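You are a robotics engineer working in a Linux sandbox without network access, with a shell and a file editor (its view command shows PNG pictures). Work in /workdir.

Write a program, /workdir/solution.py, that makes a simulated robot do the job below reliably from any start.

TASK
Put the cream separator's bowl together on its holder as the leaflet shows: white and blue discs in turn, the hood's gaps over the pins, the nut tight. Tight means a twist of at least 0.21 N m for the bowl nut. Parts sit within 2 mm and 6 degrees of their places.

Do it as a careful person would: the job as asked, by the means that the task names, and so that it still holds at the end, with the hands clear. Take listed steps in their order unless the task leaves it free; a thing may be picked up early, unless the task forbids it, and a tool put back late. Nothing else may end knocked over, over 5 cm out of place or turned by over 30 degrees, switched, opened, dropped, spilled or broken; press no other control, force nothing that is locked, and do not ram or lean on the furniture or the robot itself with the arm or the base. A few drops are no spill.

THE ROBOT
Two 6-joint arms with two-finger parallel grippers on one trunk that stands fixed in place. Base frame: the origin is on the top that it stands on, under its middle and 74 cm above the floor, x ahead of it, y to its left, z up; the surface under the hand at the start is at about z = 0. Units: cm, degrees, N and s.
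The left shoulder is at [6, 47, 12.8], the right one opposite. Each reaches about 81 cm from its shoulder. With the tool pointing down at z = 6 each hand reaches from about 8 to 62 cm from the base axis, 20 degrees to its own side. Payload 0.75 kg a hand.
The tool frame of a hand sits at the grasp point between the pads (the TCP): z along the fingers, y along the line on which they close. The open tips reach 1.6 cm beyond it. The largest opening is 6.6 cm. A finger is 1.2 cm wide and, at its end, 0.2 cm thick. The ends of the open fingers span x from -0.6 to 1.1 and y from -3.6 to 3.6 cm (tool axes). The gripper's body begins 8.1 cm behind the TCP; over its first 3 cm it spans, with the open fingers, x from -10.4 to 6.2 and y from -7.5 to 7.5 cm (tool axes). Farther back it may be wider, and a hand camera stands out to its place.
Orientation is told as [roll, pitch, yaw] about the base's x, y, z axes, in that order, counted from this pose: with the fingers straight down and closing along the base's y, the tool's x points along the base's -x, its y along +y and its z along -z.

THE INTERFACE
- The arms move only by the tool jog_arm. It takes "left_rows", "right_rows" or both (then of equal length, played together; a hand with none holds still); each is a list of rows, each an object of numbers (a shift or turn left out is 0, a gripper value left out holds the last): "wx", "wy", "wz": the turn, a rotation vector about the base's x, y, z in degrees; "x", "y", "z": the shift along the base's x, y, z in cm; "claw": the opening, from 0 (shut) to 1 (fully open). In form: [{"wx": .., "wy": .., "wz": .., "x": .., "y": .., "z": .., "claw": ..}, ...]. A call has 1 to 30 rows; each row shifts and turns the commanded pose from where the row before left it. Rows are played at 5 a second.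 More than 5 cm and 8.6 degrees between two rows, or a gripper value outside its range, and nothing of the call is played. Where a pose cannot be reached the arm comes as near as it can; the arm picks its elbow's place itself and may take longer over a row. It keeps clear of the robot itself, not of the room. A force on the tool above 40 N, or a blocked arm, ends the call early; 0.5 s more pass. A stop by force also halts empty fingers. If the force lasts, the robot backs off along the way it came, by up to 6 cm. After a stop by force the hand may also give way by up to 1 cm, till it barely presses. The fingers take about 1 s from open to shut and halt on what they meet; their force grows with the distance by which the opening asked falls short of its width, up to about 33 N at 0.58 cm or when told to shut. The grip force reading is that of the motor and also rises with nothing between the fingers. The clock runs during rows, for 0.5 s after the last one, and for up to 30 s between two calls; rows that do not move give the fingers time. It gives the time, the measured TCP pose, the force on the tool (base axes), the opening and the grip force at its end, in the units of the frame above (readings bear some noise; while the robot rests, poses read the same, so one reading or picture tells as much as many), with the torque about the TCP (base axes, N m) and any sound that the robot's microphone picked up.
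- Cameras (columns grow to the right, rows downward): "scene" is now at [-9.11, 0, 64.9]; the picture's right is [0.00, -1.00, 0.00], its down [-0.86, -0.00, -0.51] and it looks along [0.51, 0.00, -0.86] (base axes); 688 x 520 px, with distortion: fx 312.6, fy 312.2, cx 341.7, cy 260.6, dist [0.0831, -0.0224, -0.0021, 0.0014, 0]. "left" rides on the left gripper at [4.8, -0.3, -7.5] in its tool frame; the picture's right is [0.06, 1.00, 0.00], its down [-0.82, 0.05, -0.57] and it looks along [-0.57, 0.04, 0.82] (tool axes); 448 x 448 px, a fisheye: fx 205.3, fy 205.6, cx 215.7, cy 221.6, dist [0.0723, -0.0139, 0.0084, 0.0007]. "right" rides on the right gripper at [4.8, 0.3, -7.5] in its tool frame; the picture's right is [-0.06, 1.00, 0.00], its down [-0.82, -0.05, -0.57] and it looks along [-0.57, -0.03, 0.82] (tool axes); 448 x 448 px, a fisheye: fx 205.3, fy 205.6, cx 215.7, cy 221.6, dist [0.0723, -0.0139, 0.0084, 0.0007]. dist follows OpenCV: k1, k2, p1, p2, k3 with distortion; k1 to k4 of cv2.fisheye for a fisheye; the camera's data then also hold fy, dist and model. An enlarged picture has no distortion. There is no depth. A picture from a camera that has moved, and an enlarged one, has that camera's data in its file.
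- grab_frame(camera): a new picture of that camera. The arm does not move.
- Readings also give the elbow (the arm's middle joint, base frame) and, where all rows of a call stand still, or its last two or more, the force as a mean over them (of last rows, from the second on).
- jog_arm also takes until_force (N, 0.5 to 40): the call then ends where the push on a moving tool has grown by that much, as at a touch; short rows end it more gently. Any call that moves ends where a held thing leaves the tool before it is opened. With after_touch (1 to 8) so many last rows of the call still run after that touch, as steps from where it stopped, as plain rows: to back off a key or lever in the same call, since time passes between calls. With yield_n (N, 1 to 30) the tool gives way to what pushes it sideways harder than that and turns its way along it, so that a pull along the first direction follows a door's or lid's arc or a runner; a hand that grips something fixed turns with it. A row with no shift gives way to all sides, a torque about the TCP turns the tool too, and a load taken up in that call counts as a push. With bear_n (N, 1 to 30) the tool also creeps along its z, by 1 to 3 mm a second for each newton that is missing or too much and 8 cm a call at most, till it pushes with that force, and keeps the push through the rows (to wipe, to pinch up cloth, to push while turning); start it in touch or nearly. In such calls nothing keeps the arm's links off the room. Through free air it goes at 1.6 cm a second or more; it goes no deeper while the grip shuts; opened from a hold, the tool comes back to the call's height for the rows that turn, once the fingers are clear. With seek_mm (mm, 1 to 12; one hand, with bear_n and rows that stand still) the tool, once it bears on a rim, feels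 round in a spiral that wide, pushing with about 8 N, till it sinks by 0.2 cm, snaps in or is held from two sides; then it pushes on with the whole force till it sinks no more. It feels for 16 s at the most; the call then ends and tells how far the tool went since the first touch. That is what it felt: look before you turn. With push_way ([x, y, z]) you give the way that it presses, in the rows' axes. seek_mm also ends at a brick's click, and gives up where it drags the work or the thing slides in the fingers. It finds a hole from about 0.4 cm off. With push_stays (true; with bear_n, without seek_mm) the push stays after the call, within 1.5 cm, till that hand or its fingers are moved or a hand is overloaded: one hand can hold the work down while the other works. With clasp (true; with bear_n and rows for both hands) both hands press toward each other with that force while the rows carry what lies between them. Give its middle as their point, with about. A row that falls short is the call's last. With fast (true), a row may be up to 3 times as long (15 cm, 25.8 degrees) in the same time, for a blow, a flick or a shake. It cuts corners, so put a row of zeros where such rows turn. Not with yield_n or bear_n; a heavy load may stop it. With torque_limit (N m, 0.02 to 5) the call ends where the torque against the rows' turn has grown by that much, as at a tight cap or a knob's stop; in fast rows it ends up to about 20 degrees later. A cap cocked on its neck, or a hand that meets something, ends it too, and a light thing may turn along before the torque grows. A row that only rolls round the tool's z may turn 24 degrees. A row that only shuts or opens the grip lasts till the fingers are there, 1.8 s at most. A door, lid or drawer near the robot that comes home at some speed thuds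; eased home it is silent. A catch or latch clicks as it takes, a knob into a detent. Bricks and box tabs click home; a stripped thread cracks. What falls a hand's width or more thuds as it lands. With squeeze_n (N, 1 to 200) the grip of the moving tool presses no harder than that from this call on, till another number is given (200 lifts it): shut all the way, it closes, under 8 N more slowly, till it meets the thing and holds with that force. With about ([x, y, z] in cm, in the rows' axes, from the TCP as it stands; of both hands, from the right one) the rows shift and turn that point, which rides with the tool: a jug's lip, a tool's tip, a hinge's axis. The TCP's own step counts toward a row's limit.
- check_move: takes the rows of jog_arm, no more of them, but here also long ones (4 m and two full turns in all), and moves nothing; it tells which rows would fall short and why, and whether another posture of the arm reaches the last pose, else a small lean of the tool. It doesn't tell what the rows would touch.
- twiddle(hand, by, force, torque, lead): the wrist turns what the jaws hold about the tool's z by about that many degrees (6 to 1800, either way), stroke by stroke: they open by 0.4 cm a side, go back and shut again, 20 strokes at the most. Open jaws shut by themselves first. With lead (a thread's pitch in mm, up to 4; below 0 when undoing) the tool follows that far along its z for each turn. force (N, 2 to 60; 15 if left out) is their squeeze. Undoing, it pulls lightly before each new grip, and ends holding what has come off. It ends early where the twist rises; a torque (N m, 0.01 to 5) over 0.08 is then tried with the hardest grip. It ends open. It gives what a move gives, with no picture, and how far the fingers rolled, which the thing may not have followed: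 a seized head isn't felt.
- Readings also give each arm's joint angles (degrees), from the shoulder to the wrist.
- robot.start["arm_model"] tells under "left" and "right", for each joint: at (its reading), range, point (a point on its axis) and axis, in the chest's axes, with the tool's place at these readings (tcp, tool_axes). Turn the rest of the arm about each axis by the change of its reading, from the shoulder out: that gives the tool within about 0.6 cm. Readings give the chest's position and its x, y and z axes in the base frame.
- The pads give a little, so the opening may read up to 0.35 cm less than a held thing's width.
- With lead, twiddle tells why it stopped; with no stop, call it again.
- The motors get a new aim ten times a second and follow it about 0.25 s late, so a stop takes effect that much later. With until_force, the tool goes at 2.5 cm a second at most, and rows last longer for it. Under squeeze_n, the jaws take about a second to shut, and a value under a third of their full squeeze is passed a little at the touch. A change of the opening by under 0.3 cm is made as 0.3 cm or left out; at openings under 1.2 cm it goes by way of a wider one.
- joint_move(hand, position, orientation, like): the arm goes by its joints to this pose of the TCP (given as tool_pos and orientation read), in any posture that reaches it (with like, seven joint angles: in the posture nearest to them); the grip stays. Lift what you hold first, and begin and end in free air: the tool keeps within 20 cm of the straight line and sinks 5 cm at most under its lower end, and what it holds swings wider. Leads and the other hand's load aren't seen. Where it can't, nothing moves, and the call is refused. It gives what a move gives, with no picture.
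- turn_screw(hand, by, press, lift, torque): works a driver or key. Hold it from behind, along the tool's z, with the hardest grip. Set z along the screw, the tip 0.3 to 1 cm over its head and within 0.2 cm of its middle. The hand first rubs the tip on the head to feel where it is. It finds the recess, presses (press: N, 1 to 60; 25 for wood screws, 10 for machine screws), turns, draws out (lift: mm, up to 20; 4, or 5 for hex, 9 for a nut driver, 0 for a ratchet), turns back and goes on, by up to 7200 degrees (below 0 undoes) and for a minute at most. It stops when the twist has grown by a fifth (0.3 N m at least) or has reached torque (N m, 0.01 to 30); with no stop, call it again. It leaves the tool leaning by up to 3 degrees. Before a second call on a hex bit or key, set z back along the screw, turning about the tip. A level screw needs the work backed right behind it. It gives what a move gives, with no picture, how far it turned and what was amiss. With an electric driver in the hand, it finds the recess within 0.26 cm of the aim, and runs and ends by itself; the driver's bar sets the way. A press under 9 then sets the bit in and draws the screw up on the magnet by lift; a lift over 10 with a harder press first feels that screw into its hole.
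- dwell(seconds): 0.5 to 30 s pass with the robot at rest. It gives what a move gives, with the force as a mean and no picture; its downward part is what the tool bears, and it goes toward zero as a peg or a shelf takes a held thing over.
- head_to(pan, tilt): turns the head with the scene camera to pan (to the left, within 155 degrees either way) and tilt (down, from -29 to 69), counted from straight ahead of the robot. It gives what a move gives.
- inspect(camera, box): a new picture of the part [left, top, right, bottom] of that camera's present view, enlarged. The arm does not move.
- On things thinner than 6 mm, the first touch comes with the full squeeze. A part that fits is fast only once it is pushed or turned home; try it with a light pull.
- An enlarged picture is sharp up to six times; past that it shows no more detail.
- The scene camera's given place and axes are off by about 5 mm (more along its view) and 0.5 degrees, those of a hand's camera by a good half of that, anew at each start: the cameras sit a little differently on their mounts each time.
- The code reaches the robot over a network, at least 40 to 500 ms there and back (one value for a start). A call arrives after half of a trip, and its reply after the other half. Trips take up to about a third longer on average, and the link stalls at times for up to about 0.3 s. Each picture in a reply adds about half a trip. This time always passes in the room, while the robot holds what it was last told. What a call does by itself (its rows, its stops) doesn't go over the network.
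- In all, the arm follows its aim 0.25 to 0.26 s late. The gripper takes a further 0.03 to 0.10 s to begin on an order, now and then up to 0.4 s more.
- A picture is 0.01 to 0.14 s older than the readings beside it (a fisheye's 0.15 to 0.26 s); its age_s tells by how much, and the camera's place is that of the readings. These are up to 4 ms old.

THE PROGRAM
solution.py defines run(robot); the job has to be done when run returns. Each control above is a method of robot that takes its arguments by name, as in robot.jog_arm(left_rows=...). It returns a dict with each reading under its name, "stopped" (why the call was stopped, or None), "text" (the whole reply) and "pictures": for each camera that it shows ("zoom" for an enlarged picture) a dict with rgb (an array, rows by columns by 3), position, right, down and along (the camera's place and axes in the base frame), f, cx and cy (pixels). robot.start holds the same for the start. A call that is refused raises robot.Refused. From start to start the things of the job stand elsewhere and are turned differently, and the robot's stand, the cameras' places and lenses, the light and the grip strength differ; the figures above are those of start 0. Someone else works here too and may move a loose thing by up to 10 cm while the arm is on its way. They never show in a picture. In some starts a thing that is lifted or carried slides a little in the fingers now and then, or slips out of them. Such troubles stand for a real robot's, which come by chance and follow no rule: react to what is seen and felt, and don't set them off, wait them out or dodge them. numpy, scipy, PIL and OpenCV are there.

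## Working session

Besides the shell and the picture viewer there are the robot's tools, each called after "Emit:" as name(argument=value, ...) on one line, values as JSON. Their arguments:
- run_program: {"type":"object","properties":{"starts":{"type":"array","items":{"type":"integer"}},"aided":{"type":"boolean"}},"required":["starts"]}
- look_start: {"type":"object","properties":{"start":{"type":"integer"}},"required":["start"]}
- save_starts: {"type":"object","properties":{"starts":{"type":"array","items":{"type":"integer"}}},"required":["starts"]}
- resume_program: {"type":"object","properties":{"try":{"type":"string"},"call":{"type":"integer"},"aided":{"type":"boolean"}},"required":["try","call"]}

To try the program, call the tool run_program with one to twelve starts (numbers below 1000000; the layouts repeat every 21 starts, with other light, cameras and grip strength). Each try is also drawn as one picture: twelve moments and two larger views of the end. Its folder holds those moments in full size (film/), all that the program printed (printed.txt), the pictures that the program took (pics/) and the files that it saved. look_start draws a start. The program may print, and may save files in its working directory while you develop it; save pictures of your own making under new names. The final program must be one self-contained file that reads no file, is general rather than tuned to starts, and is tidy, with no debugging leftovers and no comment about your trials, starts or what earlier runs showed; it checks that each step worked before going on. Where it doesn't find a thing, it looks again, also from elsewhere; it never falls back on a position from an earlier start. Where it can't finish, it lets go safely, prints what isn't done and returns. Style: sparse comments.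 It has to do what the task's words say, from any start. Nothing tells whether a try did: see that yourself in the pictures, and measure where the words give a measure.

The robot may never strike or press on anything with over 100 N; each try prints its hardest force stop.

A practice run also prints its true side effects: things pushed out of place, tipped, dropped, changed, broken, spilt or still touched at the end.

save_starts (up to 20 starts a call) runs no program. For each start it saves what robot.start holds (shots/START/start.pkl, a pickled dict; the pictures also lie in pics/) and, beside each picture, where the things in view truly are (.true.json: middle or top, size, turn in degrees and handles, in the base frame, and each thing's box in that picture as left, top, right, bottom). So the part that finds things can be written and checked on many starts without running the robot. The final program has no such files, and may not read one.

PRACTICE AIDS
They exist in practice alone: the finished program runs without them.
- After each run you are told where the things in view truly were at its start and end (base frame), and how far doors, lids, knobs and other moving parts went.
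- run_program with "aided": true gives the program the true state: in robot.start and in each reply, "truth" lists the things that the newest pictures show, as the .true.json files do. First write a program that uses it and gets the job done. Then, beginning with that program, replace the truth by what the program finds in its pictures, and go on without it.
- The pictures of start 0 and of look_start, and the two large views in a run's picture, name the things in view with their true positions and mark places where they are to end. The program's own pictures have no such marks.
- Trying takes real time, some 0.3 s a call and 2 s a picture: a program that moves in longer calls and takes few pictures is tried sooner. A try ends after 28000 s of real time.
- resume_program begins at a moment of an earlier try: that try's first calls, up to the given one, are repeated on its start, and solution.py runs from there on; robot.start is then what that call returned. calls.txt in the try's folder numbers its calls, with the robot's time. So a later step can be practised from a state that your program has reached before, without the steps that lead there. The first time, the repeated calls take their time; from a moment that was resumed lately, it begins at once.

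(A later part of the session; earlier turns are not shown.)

```bash
cd /workdir && ls && wc -l src/*.py && cat mk.sh && cat src/d_arm.py
```

```text
__pycache__
armdata.pkl
bad0.pkl
bad1.pkl
boards.pkl
brass.pkl
bw.pkl
bw.py
bw1.py
bw2.pkl
bw2.py
bw3.py
bw4.py
bw5.py
bw6.py
bw7.py
bw8.pkl
bw8.py
bw9.py
bwE.npy
bw_collect.py
bw_collect2.py
bw_old.pkl
cal.pkl
cal0.pkl
cal1.pkl
cb.py
cbv.py
cc.py
col.pkl
dev.py
devlog.py
e1.py
e10.py
e11.py
e12.py
e13.py
e14.py
e2.py
e3.py
e4.py
e5.py
ed.py
exp2.py
explib.py
fake.py
fault2.py
faults.py
final_026.py
fing.py
fing2.py
gb.py
hy.py
kb.py
kin.py
kin2.py
lay.py
lb.py
lc.pkl
lc.py
low.pkl
lv.py
m1.py
m2.py
m3.py
mb.py
mc.py
mk.sh
mont.py
mounts.pkl
o1.txt
o2.txt
off.py
pics
r221.pkl
replay.py
ridge.pkl
ridge0.pkl
ridge1.pkl
rooms.pkl
rp.py
rp2.py
runs
sc.py
sh.py
sh.sh
shape.py
sheet.py
shots
solution.py
src
src_014
src_016
src_017
src_018
src_019
src_020
src_021
src_022
src_025
src_026
st1.py
start0
t1.py
t10.py
t11.py
t12.py
t13.py
t14.py
t15.py
t16.py
t17.py
t18.py
t18b.py
t19.py
t2.py
t20.py
t21.py
t22.py
t23.py
t24.py
t25.py
t26.py
t27.py
t28.py
t29.py
t3.py
t30.py
t31.py
t32.py
t33.py
t34.py
t35.py
t36.py
t37.py
t38.py
t39.py
t4.py
t40.py
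t41.py
t42.py
t43.py
t44.py
t45.py
t46.py
t47.py
t48.py
t49.py
t5.py
t50.py
t51.py
t52.py
t6.py
t60.py
t61.py
t62.py
t63.py
t64.py
t65.py
t7.py
t70.py
t71.py
t72.py
t73.py
t74.py
t75.py
t76.py
t77.py
t8.py
t9.py
tt.py
vis0.py
x3.py
x4.py
x5.py
x6.py
x7.py
  219 src/a_geom.py
  108 src/b_parts.py
  401 src/c_view.py
  295 src/d_arm.py
  225 src/e_room.py
  665 src/f_job.py
 1913 total
#!/bin/sh
cd /workdir
if [ "$1" = final ]; then cat src/[a-z]_*.py > solution.py; else cat src/[a-z]_*.py devlog.py > solution.py; fi
if [ -n "$2" ]; then echo "REPLAY=('$1',$2)" >> solution.py; fi
python3 -m py_compile solution.py && wc -l solution.py


# -------------------------------------------------------------------- arms

JOINTS = [0, 1, 3, 4, 5, 6]
DOWN = np.diag([-1.0, 1.0, -1.0])
FULL_OPENING = 6.6
TIP = 1.6
ARM_LENGTH = 60.6
FOREARM_BALLS = np.array([(0, 0, -z, 3) for z in range(0, 31, 5)])
# How far each joint trails its command, in degrees: always, and per cm of the hand's lever.
FRICTION = np.array([0.22, 0.1, 0.42, 0.09, 0.08, 0.2])
LOAD_FRICTION = np.array([0, 0.013, 0, 0, 0, 0])
LOAD_SAG = np.array([0, 0.025, 0.023, 0, 0, 0])


class Trouble(Exception):
    """A step did not work."""


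def heading(yaw, lean=0.0):
    """The tool pointing down and leaning toward yaw by so many degrees, its camera behind."""
    return rot(UP * yaw) @ rot([0, -rad(lean), 0]) @ DOWN


def raised(T, height):
    return frame(T[:3, :3], T[:3, 3] + UP * height)


def row(step):
    values = zip(("wx", "wy", "wz", "x", "y", "z"), np.r_[deg(step[:3]), step[3:]])
    return {key: float(value) for key, value in values if abs(value) > 1e-6} or {"z": 0.0}


def eased(length, step):
    """Shares of a way, row by row, that start and end gently."""
    t = np.linspace(0, 1, int(np.ceil(1.5 * length / step + 1.5)) + 1)[1:]
    return t * t * (3 - 2 * t)


class Arm:
    """An arm that is moved by true poses; it learns its friction and its readings' error."""

    def __init__(self, robot, side):
        self.robot, self.side = robot, side
        start, model = robot.start, robot.start["arm_model"][side]
        chest = frame(np.array(start["chest axes"]).T, start["chest position"])
        self.axes = unit(np.array(model["axis"])[JOINTS] @ chest[:3, :3].T)
        self.points = apply(chest, np.array(model["point"])[JOINTS])
        self.shoulder = self.points[1]
        self.zero = np.array(model["at"])[JOINTS]
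        self.first = self.pose_in(start)
        self.read(start)
        self.sag, self.friction = np.zeros(6), FRICTION.copy()
        self.command = self.forward(self.q + 0.7 * self.band(self.q)[0])[0]
        self.offset, self.error = np.zeros(6), np.zeros(6)
        self.held, self.wide = None, FULL_OPENING
        self.mount = self.given_mount = inv(self.first) @ View(start["pictures"][side]).T
        self.tip_views = []
        self.find_mount(start)

    def pose_in(self, reply):
        turn = Rotation.from_euler("xyz", reply[self.side + "_orientation"], degrees=True)
        return frame(turn.as_matrix() @ DOWN, reply[self.side + "_tool_pos"])

    def read(self, reply):
        angles = np.array(reply[self.side + "_joint angles"])[JOINTS]
        self.q = self.inverse(self.pose_in(reply), angles)
        self.opening = reply[self.side + "_opening"]
        self.reply = reply

    def find_mount(self, reply=None):
        """Finds the camera's pose in the tool's frame from the fingertips' edges, in one more picture each time."""
        view = View((reply or self.robot.grab_frame(camera=self.side))["pictures"][self.side])
        view.T, tips, steps = self.given_mount, Body(fingers(self.opening)[1], np.eye(4)), shifts(0.9, 0.06, 0.9, 0.15)
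        self.tip_views.append((view, tips, scan(view, *edge_points(view, [tips], []), view.T[:3, 3], steps, 0.7)))
        rough = nudged(self.given_mount, -steps[sum(scores for *_, scores in self.tip_views).argmax()])
        for view, tips, _ in self.tip_views:
            view.T = rough
            fit(view, [tips], spread(0.2, 0.2, 0.25, 0.25), reaches=(3, 2, 2, 1.5))
        self.mount = nudged(rough, np.median([gap(view.T, rough) for view, *_ in self.tip_views], axis=0))

    def forward(self, q):
        T, axes, points = np.eye(4), [], []
        for axis, point, angle in zip(self.axes, self.points, rad(q - self.zero)):
            axes.append(T[:3, :3] @ axis)
            points.append(apply(T, point))
            R = rot(axis * angle)
            T = T @ frame(R, point - R @ point)
        T = T @ self.first
        return T, rad(np.c_[axes, np.cross(axes, T[:3, 3] - np.array(points))].T)

    def inverse(self, T, q):
        for _ in range(25):
            F, J = self.forward(q)
            step = np.linalg.solve(J.T @ J + 1e-9 * np.eye(6), J.T @ gap(T, F))
            q = q + step / max(1, abs(step).max() / 25)
            if abs(step).max() < 0.01:
                break
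        return q

    @property
    def T(self):
        return nudged(self.forward(self.q + self.offset)[0], self.error)

    def learn_offsets(self, T):
        """Finds small offsets of the joints' readings that about account for the tool's being seen at T."""
        weight = 1 / spread(0.25, 0.25, 0.2, 0.2)
        for _ in range(12):
            F, J = self.forward(self.q + self.offset)
            J = J * weight[:, None]
            self.offset += np.linalg.solve(J.T @ J + np.eye(6) / 4, J.T @ (weight * gap(T, F)) - self.offset / 4)

    def seen_at(self, T):
        """Notes the error that the offsets leave at this place."""
        self.error = gap(T, self.forward(self.q + self.offset)[0])

    def forget_error(self):
        self.error = np.zeros(6)

    def bearing(self, p):
        return np.arctan2(p[1] - self.shoulder[1], p[0] - self.shoulder[0])

    def wrist(self, T):
        """From shoulder to wrist at this pose of the tool."""
        return apply(T @ inv(self.first), self.points[4]) - self.shoulder

    def stretch(self, T):
        """How far the wrist is from the shoulder by the elbow's reading."""
        return norm(self.wrist(T)) + 0.18 * self.offset[2]

    def forearm(self, T):
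        """The wrist's frame at this pose of the tool, with z from the elbow to the wrist."""
        wrist = self.wrist(T)
        rise = np.arcsin(unit(wrist)[2]) - np.arccos(min(norm(wrist) / ARM_LENGTH, 1))
        return frame(swing(UP, unit(wrist * (1, 1, 0)) * np.cos(rise) + UP * np.sin(rise)), self.shoulder + wrist)

    def wrist_angles(self, T):
        """How far the wrist is bent and rolled, in degrees."""
        x, y, z = self.forearm(T)[:3, 2] @ T[:3, :3]
        return deg(np.arccos(np.clip(z, -1, 1))), deg(np.arctan2(-y, -x))

    def twist(self, T):
        """The tool's turn from the arm's bearing, counted the way that the wrist is rolled."""
        roll = rad(self.wrist_angles(T)[1])
        return roll + wrap(yaw_of(T[:3, :3] @ DOWN) - self.bearing(T[:3, 3]) - roll)

    def strain(self, T):
        """How awkward a pose is for the arm; in the hundreds where it is out of reach."""
        stretch, (bend, roll) = self.stretch(T), self.wrist_angles(T)
        return ((roll / 70) ** 2 + 0.5 * max(stretch - 54, 0) ** 2 + 0.02 * max(bend - 105, 30 - bend, 0) ** 2
                + 500 * (stretch > 59.2 or abs(roll) > 160 or bend > 122))

    def balls(self):
        balls = hand_balls(max(self.opening, 3))
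        if self.held:
            load = apply(self.held.T, rings(self.held.kind.profile, 8))
            balls = np.r_[balls, np.c_[load, np.full(len(load), 0.2)]]
        return balls

    # Ways are lists of true poses, one for each row.

    def line(self, A, B, step=2.0):
        d = gap(B, A)
        length = max(norm(d[3:]), deg(norm(d[:3])) * step / 6)
        return [nudged(A, d * s) for s in eased(length, step)] if length > 1e-3 else [B]

    def arc(self, A, B, step=3.5):
        """The way round the shoulder."""
        ends = []
        for T in (A, B):
            bearing, twist = self.bearing(T[:3, 3]), self.twist(T)
            lean = rotvec(rot(-UP * (bearing + twist)) @ T[:3, :3] @ DOWN)
            ends.append(np.r_[bearing, twist, lean, norm((T[:3, 3] - self.shoulder)[:2]), T[2, 3]])
        a, d = ends[0], ends[1] - ends[0]
        length = norm([d[0] * max(ends[0][5], ends[1][5]), d[5], d[6]])
        turn = deg(max(norm([d[0] + d[1], *d[2:5]]), abs(d[1])))
        way = []
        for s in eased(max(length, turn * step / 7.5), step):
            bearing, twist, *lean, radius, z = a + d * s
            p = self.shoulder[:2] + radius * np.array([np.cos(bearing), np.sin(bearing)])
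            way.append(frame(rot(UP * (bearing + twist)) @ rot(lean) @ DOWN, (*p, z)))
        return way

    def band(self, q):
        """The middle and half the width of the band of commands that leave the joints at q."""
        T, J = self.forward(q)
        lever = deg(J[5] - 12 * np.cross(J[:3].T, T[:3, 2])[:, 2])
        return self.sag + LOAD_SAG * lever, self.friction + LOAD_FRICTION * abs(lever)

    def commands_for(self, way):
        """Commands that lead the joints by their friction, the joints' last aim and their last directions."""
        q, commands = self.q, []
        middle, half = self.band(q)
        lead = np.clip((self.inverse(self.command, q) - q - middle) / half, -1, 1)
        for T in way:
            aim = self.inverse(nudged(T, -self.error), q + self.offset) - self.offset
            middle, half = self.band(aim)
            lead = np.clip(lead + 15 * (aim - q) / half, -1, 1)
            q = aim
            commands.append(self.forward(q + middle + lead * half)[0])
        return commands, q, lead

    def idle(self):
        """The command that leaves the arm where it is, pressing on nothing."""
        return self.forward(self.q + self.band(self.q)[0])[0]

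    def reaches(self, way):
        """Whether the robot's own limits allow this way."""
        commands = self.commands_for(way[:-4:len(way) // 26 + 1] + way[-4:])[0]
        rows = [row(gap(B, A)) for A, B in zip([self.command, *commands], commands)]
        try:
            return "fall short" not in self.robot.check_move(**{self.side + "_rows": rows})["text"]
        except self.robot.Refused:
            return False

    def play(self, commands, opening=None, **options):
        """Goes through these commands; tells whether they all ran in full."""
        whole = True
        while commands:
            rows, command = [], self.command
            while commands and len(rows) < 30:
                step = gap(commands[0], command)
                parts = int(max(norm(step[3:]) / 4.9, deg(norm(step[:3])) / 8.5)) + 1
                rows.append(row(step / parts))
                command, commands = nudged(command, step / parts), commands[parts == 1:]
            if opening is not None:
                rows[0]["claw"], opening = opening / FULL_OPENING, None
            self.read(self.robot.jog_arm(**{self.side + "_rows": rows}, **options))
            self.command = command
            if self.reply["stopped"]:
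                self.command = self.pose_in(self.reply)
                return False
            if "out of reach" in self.reply["text"]:
                self.command, whole = self.idle(), False
        return whole

    def follow(self, way, free=True, opening=None):
        commands, aim, lead = self.commands_for(way)
        if self.play(commands + commands[-1:], opening) and free and norm(self.reply[self.side + "_wrist_force"]) < 18:
            miss = np.clip(aim - self.q, -2, 2) * abs(lead)
            self.sag = np.clip(self.sag + np.where(abs(miss) > 0.5, 0.7, 0.45) * miss, -3, 3)
            self.friction = np.clip(self.friction + 0.12 * np.clip(miss, -0.3, 0.3) * lead, 0.03, 1)
        if self.reply["stopped"]:
            raise Trouble(f"the {self.side} arm was stopped: {self.reply['stopped']}")

    def move(self, T, step=2.0, free=True):
        self.follow(self.line(self.T, T, step), free)

    def feel(self, T):
        """Goes slowly toward a pose till it gets there or meets something."""
        self.play(self.commands_for(self.line(self.T, T, 0.8))[0], until_force=18)

    def settle(self, T, within=0.06, tries=4, height=1.0):
        for _ in range(tries):
            if self.distance(T, height) < within:
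                break
            self.move(T)

    def distance(self, T, height=1.0):
        """How far the tool is from a pose; height is the weight of the vertical part."""
        return norm(gap(T, self.T) * (6, 6, 6, 1, 1, height))

    def relax(self):
        self.play([self.idle()])

    def roll(self, angle, step=8.4, **options):
        """Rolls about the tool's z by so many degrees; tells whether it got there."""
        angles = np.linspace(0, rad(angle), int(abs(angle) / step) + 2)[1:]
        return self.play([self.command @ upright((0, 0, 0), a) for a in angles], **options)

    def claw(self, opening, force=None):
        self.play([self.command] * 2, opening, **({"squeeze_n": force} if force else {}))

    # The hand's camera.

    def view(self, picture):
        view = View(picture)
        view.T, view.hand = self.T @ self.mount, inv(self.mount)
        return view

    def picture(self):
        return self.view(self.robot.grab_frame(camera=self.side)["pictures"][self.side])

    def enlarged(self, view, points, margin=12):
        uv = view.project(points)
        middle, half = (uv.min(0) + uv.max(0)) / 2, max(np.ptp(uv, axis=0).max() / 2 + margin, 38)
        size = view.rgb.shape[0]
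        half = min(half, size / 2)
        corner = np.clip(middle - half, 0, size - 2 * half)
        box = [int(v) for v in (*corner, *(corner + 2 * half))]
        return self.view(self.robot.inspect(camera=self.side, box=box)["pictures"]["zoom"])

    def cover(self):
        return Body(fingers(self.opening)[0], np.eye(4), np.zeros(6), held=True)
```

```bash
cd /workdir && cat src/e_room.py
```

```text
# -------------------------------------------------------------------- room

ORDER = ["base", "ring", "cone"] + ["white disc", "blue disc"] * 4 + ["white disc", "top disc", "hood", "nut"]
SPINDLE_TOP, STEP_TOP, FOOT_RADIUS = 12.0, 3.5, 10.5
# Where each part rests at first (height, tilts to try) and the likeness that leaves no doubt about it.
RESTS = {"base": (0, (0, 11, 22), 0.52), "ring": (1.3, (0,), 0.68), "cone": (0, (0, 11, 22), 0.6),
         "white disc": (2, (0,), 0.8), "blue disc": (2, (0,), 0.6), "top disc": (2, (0,), 0.6),
         "hood": (0, (0, 11), 0.6), "nut": (0, (0,), 0.62)}
# The tilts that a fallen part may have.
LEANING, TOPPLED, OVERTURNED = (0, 11, 22, 33, 44), (88, 98, 108, 118), (136, 147, 158, 169, 180)
FALLS = {"ring": [LEANING], "nut": [LEANING[:3]], "white disc": [LEANING, OVERTURNED],
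         "blue disc": [LEANING, OVERTURNED], "top disc": [LEANING, TOPPLED, OVERTURNED]}


def block(T, low, high, radius=0.0, x=0.0, y=0.0):
    """An obstacle: a prism along T's z whose plan is a rectangle grown by a radius."""
    return inv(T @ frame(p=UP * (low + high) / 2)), np.array([x, y, (high - low) / 2]), radius


def rod(a, b, radius, x=0.0):
    return block(frame(swing(UP, unit(b - a)), a), 0, norm(b - a) + radius, radius, x)


def clearance(blocks, poses, balls):
    """How far the balls, carried to each of the poses, stay from the blocks."""
    poses = np.array(poses)
    P = balls[:, :3] @ poses[:, :3, :3].transpose(0, 2, 1) + poses[:, None, :3, 3]
    least = np.full(P.shape[:2], np.inf)
    for back, half, radius in blocks:
        x, y, z = np.moveaxis(abs(apply(back, P)) - half, 2, 0)
        plan = np.hypot(np.maximum(x, 0), np.maximum(y, 0)) + np.minimum(np.maximum(x, y), 0) - radius
        least = np.minimum(least, np.hypot(np.maximum(plan, 0), np.maximum(z, 0)) + np.minimum(np.maximum(plan, z), 0))
    return least - balls[:, 3]


class Room:
    """What stands on the bench, as far as the cameras have shown it."""

    def __init__(self, robot, arms):
        self.robot, self.arms = robot, arms
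        self.holder = self.machine = self.leaflet = None
        self.boards, self.ring_rest, self.parts, self.stack, self.blanks, self.fallen = [], [], [], [], [], set()

    def enlarged(self, whole, points):
        uv = whole.project(points)
        box = np.clip(np.r_[uv.min(0), uv.max(0)], 0, whole.rgb.shape[1::-1] * 2)
        if min(box[2:] - box[:2]) < 40:
            return whole
        return View(self.robot.inspect(camera="scene", box=[int(v) for v in box])["pictures"]["zoom"])

    def survey(self, pan=0):
        """Looks over the bench with the head's camera."""
        self.robot.head_to(pan=pan, tilt=54)
        whole = View(self.robot.grab_frame(camera="scene")["pictures"]["scene"])
        views = [self.enlarged(whole, grid(xs, ys, (0, 8)))
                 for xs in ((-4, 29), (24, 60)) for ys in ((-70, -20), (-24, 24), (20, 70))]
        if self.holder is None:
            self.holder = next((b for b in find(views, HOLDER_KIND) if b.support > 0.5), None)
            if self.holder is None:
                return
            self.holder.T, self.holder.sigma = upright(self.holder.p * (1, 1, 0), yaw_of(self.holder.T)), np.zeros(6)
        self.machine = self.machine or self.find_machine(whole)
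        self.leaflet = self.leaflet or self.find_leaflet(whole)
        for kind in KINDS.values():
            self.find_parts(views, kind)
        if len(self.boards) < 2 and not self.stack:
            self.boards = [b for b in map(self.find_board, (1, -1)) if b]

    def missing(self, kind):
        """How many parts of this kind are neither in the bowl nor surely seen."""
        have = self.stack + [arm.held for arm in self.arms if arm.held] + [b for b in self.parts if b.sure]
        return ORDER.count(kind.name) - sum(b.kind is kind for b in have)

    def known(self, kind, without=None):
        """The parts whose places one of this kind cannot share; a ring may lie over any loose one."""
        return self.stack + [b for b in self.parts if b.sure and b is not without and kind.shape is not RING]

    def search(self, views, kind, count, covers, without=None):
        """The parts of a kind that these views show, apart from those known; a fallen one may lie anyhow."""
        rests, known = [RESTS[kind.name][:2]], self.known(kind, without)
        if kind in self.fallen:
            rests += itertools.product((0, 1.2), FALLS.get(kind.name, [LEANING, TOPPLED]))
        found = [b for rest in rests for b in find(views, kind, *rest, count, known, [*covers, *self.stack])]
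        for body in found:
            tilt = tilt_of(body.T)
            body.support -= 0.005 * tilt if kind.shape is NUT else 0.06 * (kind.colour == "steel" and tilt > 30)
        bulk = np.c_[kind.bulk, np.zeros(len(kind.bulk))]
        found = [b for b in found if clearance(self.fixtures()[1:], [b.T], bulk).min() > -2.5]
        return sorted(found, key=lambda b: -b.support)

    def find_parts(self, views, kind, covers=()):
        """Adds the missing parts of a kind, doubtful ones too, where these views show them best."""
        count = self.missing(kind)
        if count <= 0:
            return
        found = self.search(views, kind, count + len(self.blanks), covers)
        for body in found:
            blanks = [tried for k, p, tried in self.blanks if k is kind and norm((p - body.p)[:2]) < 3]
            body.support -= 0.2 * len(blanks)
            body.sure, body.tried = body.support > RESTS[kind.name][2], list(blanks[-1]) if blanks else []
        doubtful = [b for b in self.parts if b.kind is kind and not b.sure]
        known, best = self.known(kind), []
        for body in sorted(found + doubtful, key=lambda b: -b.support):
            if body.support > 0.25 and all(norm((body.p - b.p)[:2]) > 3 for b in known + best):
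                best.append(body)
        self.parts = [b for b in self.parts if b not in doubtful] + best[:count]

    def forget(self, part, place):
        self.parts.remove(part)
        self.blanks.append((part.kind, place, part.tried))

    def pegs(self):
        return [p for b in self.boards for p in apply(b.T, pegs(np.sign(b.p[1] - self.holder.p[1])))]

    def on_peg(self, part):
        return any(norm((p - part.p)[:2]) < 1.5 for p in self.pegs())

    def astray(self, part):
        return part.kind in self.fallen and not self.on_peg(part)

    def off_axis(self, p):
        return norm((p - self.holder.p)[:2])

    def find_board(self, side):
        discs = np.array([b.p[:2] for b in self.parts if "disc" in b.kind.name and b.sure
                          and side * (b.p[1] - self.holder.p[1]) > 0])
        if len(discs) < 4:
            return None

        def misses(T):
            offsets = discs[:, None] - apply(T, pegs(side))[:, :2]
            return offsets[np.arange(len(discs)), norm(offsets, axis=2).argmin(1)]
        poses = [upright((*disc, 2) - rot(UP * yaw) @ peg, yaw)
                 for yaw in rad(np.arange(0, 360, 1.5)) for peg in pegs(side) for disc in discs[:2]]
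        T = min(poses, key=lambda T: (np.minimum(norm(misses(T), axis=1), 2) ** 2).sum())
        T[:2, 3] += np.median(misses(T), axis=0)
        return Body(board(side), T, spread(0, 1.5, 0.3, 0)) if np.median(norm(misses(T), axis=1)) < 0.7 else None

    def find_machine(self, whole):
        machine = next((b for b in find([whole], MACHINE_KIND) if b.support > 0.35), None)
        if machine is None:
            return None
        view = self.enlarged(whole, machine.p + grid((-14, 14), (-14, 14), (0, 20)))
        fit(view, [machine], reaches=(8, 6, 4, 3))

        def spouts(T):
            lines = [ends + side * unit(np.cross(ends[1] - ends[0], ends[0] - view.T[:3, 3]))
                     for ends in apply(T, SPOUTS) for side in (0.95, -0.95)]
            X, D, _ = view.outline(Body(Shape([], lines=lines), np.eye(4)), [machine], 2)
            return view.agreement(*view.normals(np.eye(4), X, D), 1).sum() / np.sqrt(len(X) + 30) if len(X) else 0
        machine.T = max((upright(machine.p * (1, 1, 0), yaw) for yaw in rad(np.arange(0, 360, 2))), key=spouts)
        return machine

    def find_leaflet(self, whole):
        best, steps = (0.5, None), grid([0], [0], [0], span(14, 0.5), span(28, 0.5), [0])
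        for yaw in rad(np.arange(-130, -49, 4)):
            leaflet = Body(LEAFLET, upright(self.holder.p + (25, 0, 0), yaw), spread(0, 3, 1, 0.1))
            scores = scan(whole, *edge_points(whole, [leaflet], [], 100), leaflet.p, steps, 1.5)
            if scores.max() > best[0]:
                leaflet.T = nudged(leaflet.T, steps[scores.argmax()])
                best = scores.max(), leaflet
        if best[1]:
            fit(whole, [best[1]])
        return best[1]

    def fixtures(self):
        """The obstacles that stay put, the bench first; those known only from afar are grown by their doubt."""
        mast = frame(p=(-1, 0, 0))
        out = [block(mast, -9, -0.5, 200), block(mast, 0, 70, 4.5), block(mast, 0, 2, 7)]
        for arm in self.arms:
            foot = frame(p=arm.shoulder * (1, 1, 0))
            out += [block(foot, 0, 1.5, FOOT_RADIUS), block(foot, 0, 6, 7), block(foot, 0, 16, 5)]
        if self.holder:
            out.append(block(self.holder.T, 0, 1, 0, 5.2, 3.6))
        if self.machine:
            T = self.machine.T
            out += [block(T, 0, 3, 9.2), block(T, 0, 12, 7), block(T, 11, 20, 8.4), block(T, 23.5, 35, 12.5)]
            out += [rod(a, b, 2.2) for a, b in apply(T, SPOUTS)]
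        if self.leaflet:
            T = self.leaflet.T
            out += [block(T @ frame(rot([-0.497, 0, 0])), 0, 31, 1.2, 21),
                    block(T @ frame(p=(0, 11, 0)), 0, 2, 0, 21, 9)]
        return out + [block(b.T, 0, 0.9, 0, 13.8, 9) for b in self.boards]

    def blocks(self, without=None):
        """All obstacles, the bench first, but for one part that is to be taken."""
        out = self.fixtures()
        out += [block(frame(p=p), -2, 2.5, 1.1) for p in self.pegs() if not without or norm((p - without.p)[:2]) > 1.5]
        in_bowl = without and self.stack and self.off_axis(without.p) < 3
        for body in self.parts + ([] if in_bowl else self.stack):
            if body is not without:
                profile = body.kind.profile
                out += [block(body.T, z0, z1, max(r0, r1)) for (r0, z0), (r1, z1) in zip(profile, profile[1:])]
        return out + [block(self.holder.T, 0, SPINDLE_TOP + 0.5, 0.7)] * bool(in_bowl)

    def route(self, arm, B, anyhow=False):
        """The best way to a pose, over and around the obstacles; with anyhow, even one that is not quite free."""
        A, balls, blocks = arm.T, arm.balls(), self.blocks()

        def via(T, height, back):
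            inward = (arm.shoulder - T[:3, 3]) * (1, 1, 0)
            rise = max(0, height - (apply(T, balls[:, :3])[:, 2] - balls[:, 3]).min())
            return frame(T[:3, :3], T[:3, 3] + UP * rise + unit(inward) * np.clip(norm(inward) - 22, 0, back))
        ways = [arm.arc(A, B)] if norm((A - B)[:3, 3]) < 6 else []
        for height, out, into in grid((8.5, 14.5, 21), (0, 7, 18), (0, 7, 18)):
            A1, B1 = via(A, height, out), via(B, height, into)
            ways.append(arm.line(A, A1, 2.5) + arm.arc(A1, B1) + arm.line(B1, B, 2.5))
        ends = clearance(blocks, [A, B], balls).min(0)
        wanted, least = np.minimum(ends, 3), np.minimum(ends - 0.6, 0.3)
        rated = []
        for way in ways:
            room = clearance(blocks, way, balls)
            steps = norm(np.diff([T[:3, 3] for T in [A, *way]], axis=0), axis=1) + 0.3
            cost = 0.1 * len(way) + steps @ (np.maximum(wanted - room, 0) ** 2).max(1)
            cost += max(0, max(map(arm.stretch, way)) - max(58, arm.stretch(A), arm.stretch(B))) * 10
            rated.append((cost, (room > least).all(), way))
        rated.sort(key=lambda r: r[0])
        for _, free, way in rated:
            if free and clearance(blocks, [arm.forearm(T) for T in way], FOREARM_BALLS).min() > 0:
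                return way
        if anyhow:
            return rated[0][2]
        raise Trouble(f"no free way for the {arm.side} arm")
```

```bash
cd /workdir && sed -n 1,340p src/f_job.py
```

```text
# --------------------------------------------------------------------- job

STEEP = 0.55
# How far the tool can lean to set a part down, and the tilt from which that part still comes to rest upright.
LEAN_RANGE, RIGHTING_TILT = (-65, 80), 63


def approach(T):
    """Where the hand comes to a part from: along its axis, or from above if it lies on its side."""
    return T[:3, 2] * np.sign(T[2, 2]) if abs(T[2, 2]) > STEEP else UP


def righting(in_hand):
    """The tool's lean that brings a held part most nearly upright, and the tilt that then remains."""
    needed = deg(np.arctan2(-in_hand[0, 2], -in_hand[2, 2]))
    lean = np.clip(needed, *LEAN_RANGE)
    return lean, needed - lean


def handy(in_hand):
    """Whether a part that is held like this can be put in the bowl."""
    return -25 < righting(in_hand)[0] < 47


class Grip:
    """How a part is held and set down.

    The pads meet it at a height on its axis, depth behind the tips, and show its width;
    the height grows by lift for each degree of a steep lean.
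    Its foot is lined up at each of the stops, and let go at end over its seat if it lags by less than slack
    there and at the height where it is threaded.
    Each of the tries is a turn about its grip, in the holder's axes, with which it is offered to the seat.
    """

    def __init__(self, height, depth, lean, opening, force, width, stops, end,
                 shut=0.0, lift=0.0, slack=0.45, threaded=-9.0, tries=((0, 0, 0),)):
        self.height, self.depth, self.lean, self.opening, self.shut = height, depth, lean, opening, shut
        self.force, self.width, self.stops, self.end, self.slack = force, width, stops, end, slack
        self.lift, self.threaded, self.tries = lift, threaded, [(0, 0, 0), *tries]

    def pose(self, T, yaw, lean):
        R, height = swing(UP, approach(T)) @ heading(yaw, lean), self.height + self.lift * max(abs(lean) - 25, 0)
        return frame(R, apply(T, UP * height) - R @ (np.clip(lean / 60, 0, 0.24), 0, TIP - self.depth))

    def across(self):
        """The grip for the same part when it lies on its side."""
        return Grip(self.height + 0.55, 0.6, -15, self.opening, self.force, self.width, self.stops, self.end)


OFF_A_PEG = Grip(0.12, 0.5, 20, 6.6, 12, 5.9, [12.4, 7.9], 0.6, threaded=6.3)
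OFF_THE_BENCH = Grip(0.12, 0.16, 0, 6.6, 12, 5.9, [12.4, 7.9], 0.5, threaded=6.3)
FEELING = [(0, 0, 0), (0, 1.5, 0), (0, -1.5, 0), (1.5, 0, 0), (-1.5, 0, 0), (0, 0, 6), (0, 0, -6)]
GRIPS = {"base": Grip(5, 0.1, 15, 3.5, 200, 1.3, [3.2], -0.4, tries=FEELING),
         "ring": Grip(0.2, 0.18, 0, 4.4, 8, 5.4, [12.8, 4.9], 0.4, shut=6.0),
         "cone": Grip(3.6, 0.1, 20, 4.5, 15, 2.0, [12.4], 0.0),
         "white disc": OFF_A_PEG, "blue disc": OFF_A_PEG,
         "top disc": Grip(2.5, 0.1, 20, 5, 15, 2.77, [12.4], 0.3),
         "hood": Grip(6.15, 0.1, 20, 5.5, 200, 3.62, [12.4, 5.5], -0.5, slack=0.27, tries=FEELING),
         "nut": Grip(0.45, 0.1, 0, 4.8, 20, 2.97, [12.5], -0.5, lift=0.01)}
# The height of each part's foot in the bowl; the nut's before it is turned.
SEATS = [1.4, 3.2, 3.5] + [3.6 + 0.34 * k for k in range(9)] + [6.7, 3.6, 11.65]
NUT_HOME = 10.8
KEYED = ("base", "hood")


class Job:
    def __init__(self, robot):
        self.arms = [Arm(robot, side) for side in ("left", "right")]
        self.room = Room(robot, self.arms)
        self.arm, self.taken, self.released = self.arms[0], None, None

    # Getting about.

    @staticmethod
    def home(arm, bearing=None):
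        bearing = rad(20) * np.sign(arm.shoulder[1]) if bearing is None else bearing
        return frame(heading(bearing), (*(arm.shoulder[:2] + 24 * np.array([np.cos(bearing), np.sin(bearing)])), 24))

    def nearest(self, p):
        """The arm that reaches a place from straight above with most ease."""
        return min(self.arms, key=lambda arm: arm.stretch(frame(DOWN, p)))

    def withdraw(self, arm):
        """Parks an arm before anything is known of the room: straight back first, then aside."""
        self.arm, back = arm, self.home(arm, arm.bearing(arm.T[:3, 3]))
        arm.follow(arm.arc(arm.T, back) + arm.arc(back, self.home(arm)))
        arm.find_mount()

    def park(self, arm):
        if arm.distance(self.home(arm)) > 5:
            arm.forget_error()
            arm.follow(self.room.route(arm, self.home(arm), anyhow=True))

    def travel(self, arm, T, opening=None):
        if arm is not self.arm:
            self.park(self.arm)
        self.arm, arm.wide = arm, opening or arm.wide
        arm.forget_error()
        arm.follow(self.room.route(arm, T), opening=opening)
        if arm.distance(T) > 4:
            raise Trouble(f"the {arm.side} arm fell short of its aim")

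    def rise(self, arm):
        """Lifts the hand and its load straight up till they are clear of what they stood in."""
        balls, T = arm.balls(), arm.T
        low = (apply(T, balls[:, :3])[:, 2] - balls[:, 3]).min()
        clear = SPINDLE_TOP + 0.8 if self.room.holder and self.room.off_axis(T[:3, 3]) < 8 else min(low + 4, 8)
        if clear > low + 0.3:
            arm.move(raised(T, clear - low))

    # Looking.

    def survey(self):
        room = self.room
        for pan in (0, 25, -25):
            if not (room.holder and room.machine and room.leaflet and len(room.boards) == 2):
                room.survey(pan)
        if room.holder is None:
            raise Trouble("the holder is not to be seen")
        room.ring_rest = [block(b.T, -2, 0, 4) for b in room.parts if b.shape is RING]

    def calibrate(self, arm):
        """Learns how far the arm's readings are off, from a look at the holder and the boards."""
        room = self.room
        for lean, height in ((20, 14), (12, 17), (28, 16)):
            self.travel(arm, frame(heading(arm.bearing(room.holder.p), lean), room.holder.p + UP * height))
            arm.find_mount()
            view, holder = arm.picture(), Body(HOLDER, room.holder.T, spread(0, 1, 0, 0))
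            boards = [b.copy() for b in room.boards]
            place_camera(view, holder, boards, [arm.cover()])
            if holder.seen > 30 and all(b.support > 0.55 for b in (holder, *boards) if b.seen > 30):
                arm.learn_offsets(view.T @ view.hand)
                room.holder.T = holder.T
                room.boards = [new if new.seen > 100 else old for old, new in zip(room.boards, boards)]
                return
            if holder.support > 0.7:
                room.boards = [old for old, new in zip(room.boards, boards) if new.support > 0.4 or new.seen <= 30]
        raise Trouble(f"the {arm.side} hand's camera does not make out the holder")

    @staticmethod
    def follow_part(view, part, others, reach):
        """Fits a part that lies within reach of where it is thought to be; gives its likeness."""
        if reach > 1:
            shift_body(view, part, others, shifts(reach, reach / 16, 1.2, turn=20 * (abs(part.T[2, 2]) < STEEP)), 2.0)
        shift_body(view, part, others, shifts(min(reach, 0.8), 0.06, 0.4, 0.2))
        fit(view, [part], None, others)
        return likeness(view, part, others)

    @staticmethod
    def look_closer(arm, view, part, others, turn, reaches=(6, 4)):
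        """Fits a part in an enlarged picture, trying turns of up to so many degrees either way."""
        view = arm.enlarged(view, apply(view.place(part), part.kind.bulk))
        fit(view, [part], None, others, reaches)
        turn_body(view, part, others, span(min(rad(turn), part.kind.period / 2), rad(1)))
        fit(view, [part], None, others, (4, 3, 2, 2))

    def sight(self, arm, part, reach):
        """Looks at a loose part from the hand, and around for it if it does not show well there."""
        room, view, before = self.room, arm.picture(), part.p.copy()
        others = [arm.cover()] + [b for b in room.parts + room.stack if b is not part and norm((b.p - part.p)[:2]) < 12]
        part.sigma = spread(2, 3, 0.6, 0.5)
        score, astray = self.follow_part(view, part, others, reach), reach > 1 and room.astray(part)
        if astray and part.shape is not NUT:
            refine(view, part, others, 10)
            score = likeness(view, part, others)
        if score < 0.55 or astray:
            for body in room.search([view], part.kind, 1, others[:1], part):
                if body.support > max(score + 0.02 + 0.02 * norm(body.p - before), 0.45):
                    part.T, score = body.T, body.support
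        if score < 0.55:
            room.fallen.add(part.kind)
        if score < (0.4 if reach > 1 else 0.25):
            room.forget(part, before)
            raise Trouble(f"the {part.kind.name} is not where it was seen")
        part.sure = True
        if reach > 1 and part.kind.period:
            self.look_closer(arm, view, part, others, 90, (20, 14, 10, 6) if part.shape is NUT else (8, 6, 4))

    def check_hold(self, arm, view, others, turn=0):
        """Finds how the held part sits in the fingers now."""
        held = arm.held
        held.support = 0.0
        if abs(arm.opening - held.grip.width) > 0.5:
            raise Trouble(f"the {held.kind.name} has left the fingers")
        others, slid = [arm.cover(), *others], held.copy()
        score = self.follow_part(view, held, others, 0.4)
        if score < 0.55:
            tool, T = view.T @ view.hand, view.place(slid)
            moves = grid(span(rad(20), rad(2)), span(1, 0.1), span(1, 0.1))
            turns, lever = moves[:, :1] * tool[:3, 1], T[:3, 3] - apply(tool, UP * TIP)
            steps = np.c_[turns, Rotation.from_rotvec(turns).apply(lever) - lever + moves[:, 1:] @ tool[:3, ::2].T]
            shift_body(view, slid, others, steps)
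            better = self.follow_part(view, slid, others, 0.2)
            if better > score:
                held.T, score = slid.T, better
        held.support = score
        if score < 0.3:
            raise Trouble(f"the {held.kind.name} does not show in the fingers")
        if turn and held.kind.period:
            self.look_closer(arm, view, held, others, turn)

    def watch(self, arm, part=None, turn=0):
        """Looks at the bowl and corrects the arm's pose and the held part's by it; gives the view and what is in it."""
        arm.forget_error()
        room, view, cover = self.room, arm.picture(), [b for b in (arm.cover(), arm.held, part) if b]
        for reach, needed in ((0.8, 0.52), (2, 0.4)):
            view.T, marks = arm.T @ arm.mount, [b.copy() for b in (room.holder, *room.stack)]
            planks = [Body(PLANK, b.T, spread(0, 1, 0.3, 0)) for b in room.boards]
            shift_camera(view, marks, marks + cover, shifts(reach, reach / 16, 0.4 * reach, 0.2 * reach), reach)
            fit(view, marks + planks, spread(0.4, 0.3, 0.15, 0.15), cover)
            if sum(b.seen * (b.support - needed) for b in marks) > 0:
                break
        else:
            raise Trouble("the bowl does not look as it should")
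        arm.seen_at(view.T @ view.hand)
        if arm.held:
            self.check_hold(arm, view, marks, turn)
        return view, marks + cover

    def locate(self, kind):
        """A loose part of this kind; looks again, and from elsewhere, till one is surely seen."""
        room = self.room
        sweep = [(arm, bearing, radius) for radius in (26, 44) for bearing in (-25, 20, 65) for arm in self.arms]

        def effort(part):
            off, across = room.off_axis(part.p), (part.p - room.holder.p)[1] * self.arm.shoulder[1] < 0
            return norm(part.p - self.arm.shoulder) + 2 * off + 50 * len(part.tried) + 99 * across - 300 * (off < 8)
        for place in (0, 25, -25, *sweep, None):
            parts = [b for b in room.parts if b.kind is kind and (b.sure or place is None)]
            if parts:
                return min(parts, key=effort)
            if place:
                room.fallen.add(kind)
            if isinstance(place, int):
                self.park(self.arm)
                room.survey(place)
            elif place:
                arm, bearing = place[0], rad(place[1]) * -np.sign(place[0].shoulder[1])
                p = arm.shoulder[:2] + place[2] * np.array([np.cos(bearing), np.sin(bearing)])
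                T = frame(heading(bearing, -10), (*p, 19))
                free = abs(p[1]) < 62 and clearance(room.blocks(), [T], arm.balls()).min() > 3
                if free and self.within_reach(arm, [T]):
                    self.travel(arm, T, FULL_OPENING)
                    room.find_parts([arm.picture()], kind, [arm.cover()])
        raise Trouble(f"no {kind.name} is to be seen")

    # Taking a part.

    def goal(self, kind, in_hand, z, yaw):
        """The tool's pose that has a part upright over the holder, with the hand turned about to yaw."""
        seat = upright((*self.room.holder.p[:2], z), yaw_of((self.room.stack or [self.room.holder])[0].T))
        turn = wrap(yaw - yaw_of((seat @ inv(in_hand))[:3, :3] @ DOWN))
        return seat @ upright((0, 0, 0), np.pi * round(turn / np.pi) if kind.name in KEYED else turn) @ inv(in_hand)

    def grip_for(self, part):
        grip = GRIPS[part.kind.name]
        if part.T[2, 2] <= STEEP:
            return OFF_A_PEG if part.T[2, 2] < -STEEP else grip.across()
        return OFF_THE_BENCH if part.shape is DISC and self.room.astray(part) else grip

    def over(self, part, G, less=0.0):
        """The pose over a part from which the open fingers come down to G."""
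        grip, floor = self.grip_for(part), SPINDLE_TOP + 1 if self.room.off_axis(part.p) < 6 else 5.6
        height = max(part.kind.height + 1.5, 3.5, floor - part.p[2]) - grip.height + grip.depth
        return frame(G[:3, :3], G[:3, 3] + approach(part.T) * ((height if part.T[2, 2] > STEEP else 4.5) - less))

    def choose_grip(self, part, habit):
        """The arm, yaw and lean that take a part with room to spare and can set it down, too."""
        room, grip, kind = self.room, self.grip_for(part), part.kind
        yaws = yaw_of(part.T) + rad(np.arange(30, 390, 60)) if kind.shape is NUT else rad(np.arange(0, 360, 10))
        leans = [lean for lean in range(grip.lean - 30, 21 if kind.shape is RING else 41, 10) if lean >= -15]
        standing, choices, poses, costs = part.T[2, 2] > STEEP, [], [], []
        if not standing:
            leans = range(-45, 46, 15)
        elif kind.shape is not RING:
            leans += [-48, -35, 50, 56, 62]
        if abs(part.T[2, 2]) <= STEEP:
            yaws = np.arctan2(part.T[1, 2], part.T[0, 2]) + np.array([0, np.pi])

        def alike(a, b):
            return a[0] is b[0] and abs(wrap(a[1] - b[1])) < rad(25) and abs(a[2] - b[2]) <= 10
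        for arm, yaw, lean in itertools.product(self.arms, yaws, leans):
            G = grip.pose(part.T, yaw, lean)
            way = self.over(part, G), self.over(part, G, 1.5), G
            cost, in_hand = max(arm.strain(way[0]), arm.strain(G)) + 0.3 * (arm is not self.arm), inv(G) @ part.T
            if cost < 500:
                if standing:
                    goal = self.goal(kind, in_hand, grip.stops[0] + 1, arm.bearing(room.holder.p))
                    cost += ((lean - grip.lean) / 8) ** 2 + (min(arm.strain(goal), 80) if handy(in_hand) else 20)
                else:
                    cost += (lean / 30) ** 2 + (righting(in_hand)[1] / 12) ** 2
                cost += 2 * sum(alike((arm, yaw, lean), choice) for choice in part.tried)
                choices.append((arm, yaw, lean))
                poses.append(way)
                costs.append(cost + habit * min(arm.distance(way[0]), 6))
        if choices:
            balls = hand_balls(grip.opening)
            free = clearance(room.blocks(part), np.concatenate(poses), balls).reshape(len(poses), 3, -1).min(1)
            costs += 6 * np.maximum(np.minimum(balls[:, 3], 2) - free, 0).max(1) ** 2 + 500 * (free.min(1) < -1)
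        for _ in range(80):
            if not choices or costs.min() > 500:
                break
            best = costs.argmin()
            if choices[best][0] is not self.arm:
                self.park(self.arm)
            if self.within_reach(choices[best][0], poses[best]):
                return choices[best]
            costs += [1.5 * alike(choice, choices[best]) for choice in choices]
            costs[best] = np.inf
        room.forget(part, part.p)
        raise Trouble(f"the {kind.name} lies out of reach")

    def within_reach(self, arm, way):
        inward = unit((arm.shoulder - way[-1][:3, 3]) * (1, 1, 0))
        try:
            return arm.reaches([*self.room.route(arm, way[0]), *way, nudged(way[-1], np.r_[0, 0, 0, 0.5 * inward])])
        except Trouble:
            return False

    def pick(self, part):
        kind, in_bowl = part.kind, self.room.off_axis(part.p) < 5
        for look in range(6):
            arm, yaw, lean = self.choose_grip(part, 0.3 * look ** 2)
            part.tried.append((arm, yaw, lean))
            grip = self.grip_for(part)
            ready = self.over(part, grip.pose(part.T, yaw, lean))
            if look and arm.distance(ready) < 2:
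                break
            self.travel(arm, ready, grip.opening)
            self.sight(arm, part, 2.5)
            part.tried.pop()
        else:
            raise Trouble(f"the hand does not come to rest over the {kind.name}")
        arm.settle(self.over(part, grip.pose(part.T, yaw, lean), 0.5), 0.12)
        arm.move(grip.pose(part.T, yaw, lean))
        self.sight(arm, part, 0.8)
        G = grip.pose(part.T, yaw, lean)
        if arm.distance(G) < 1.6:
```

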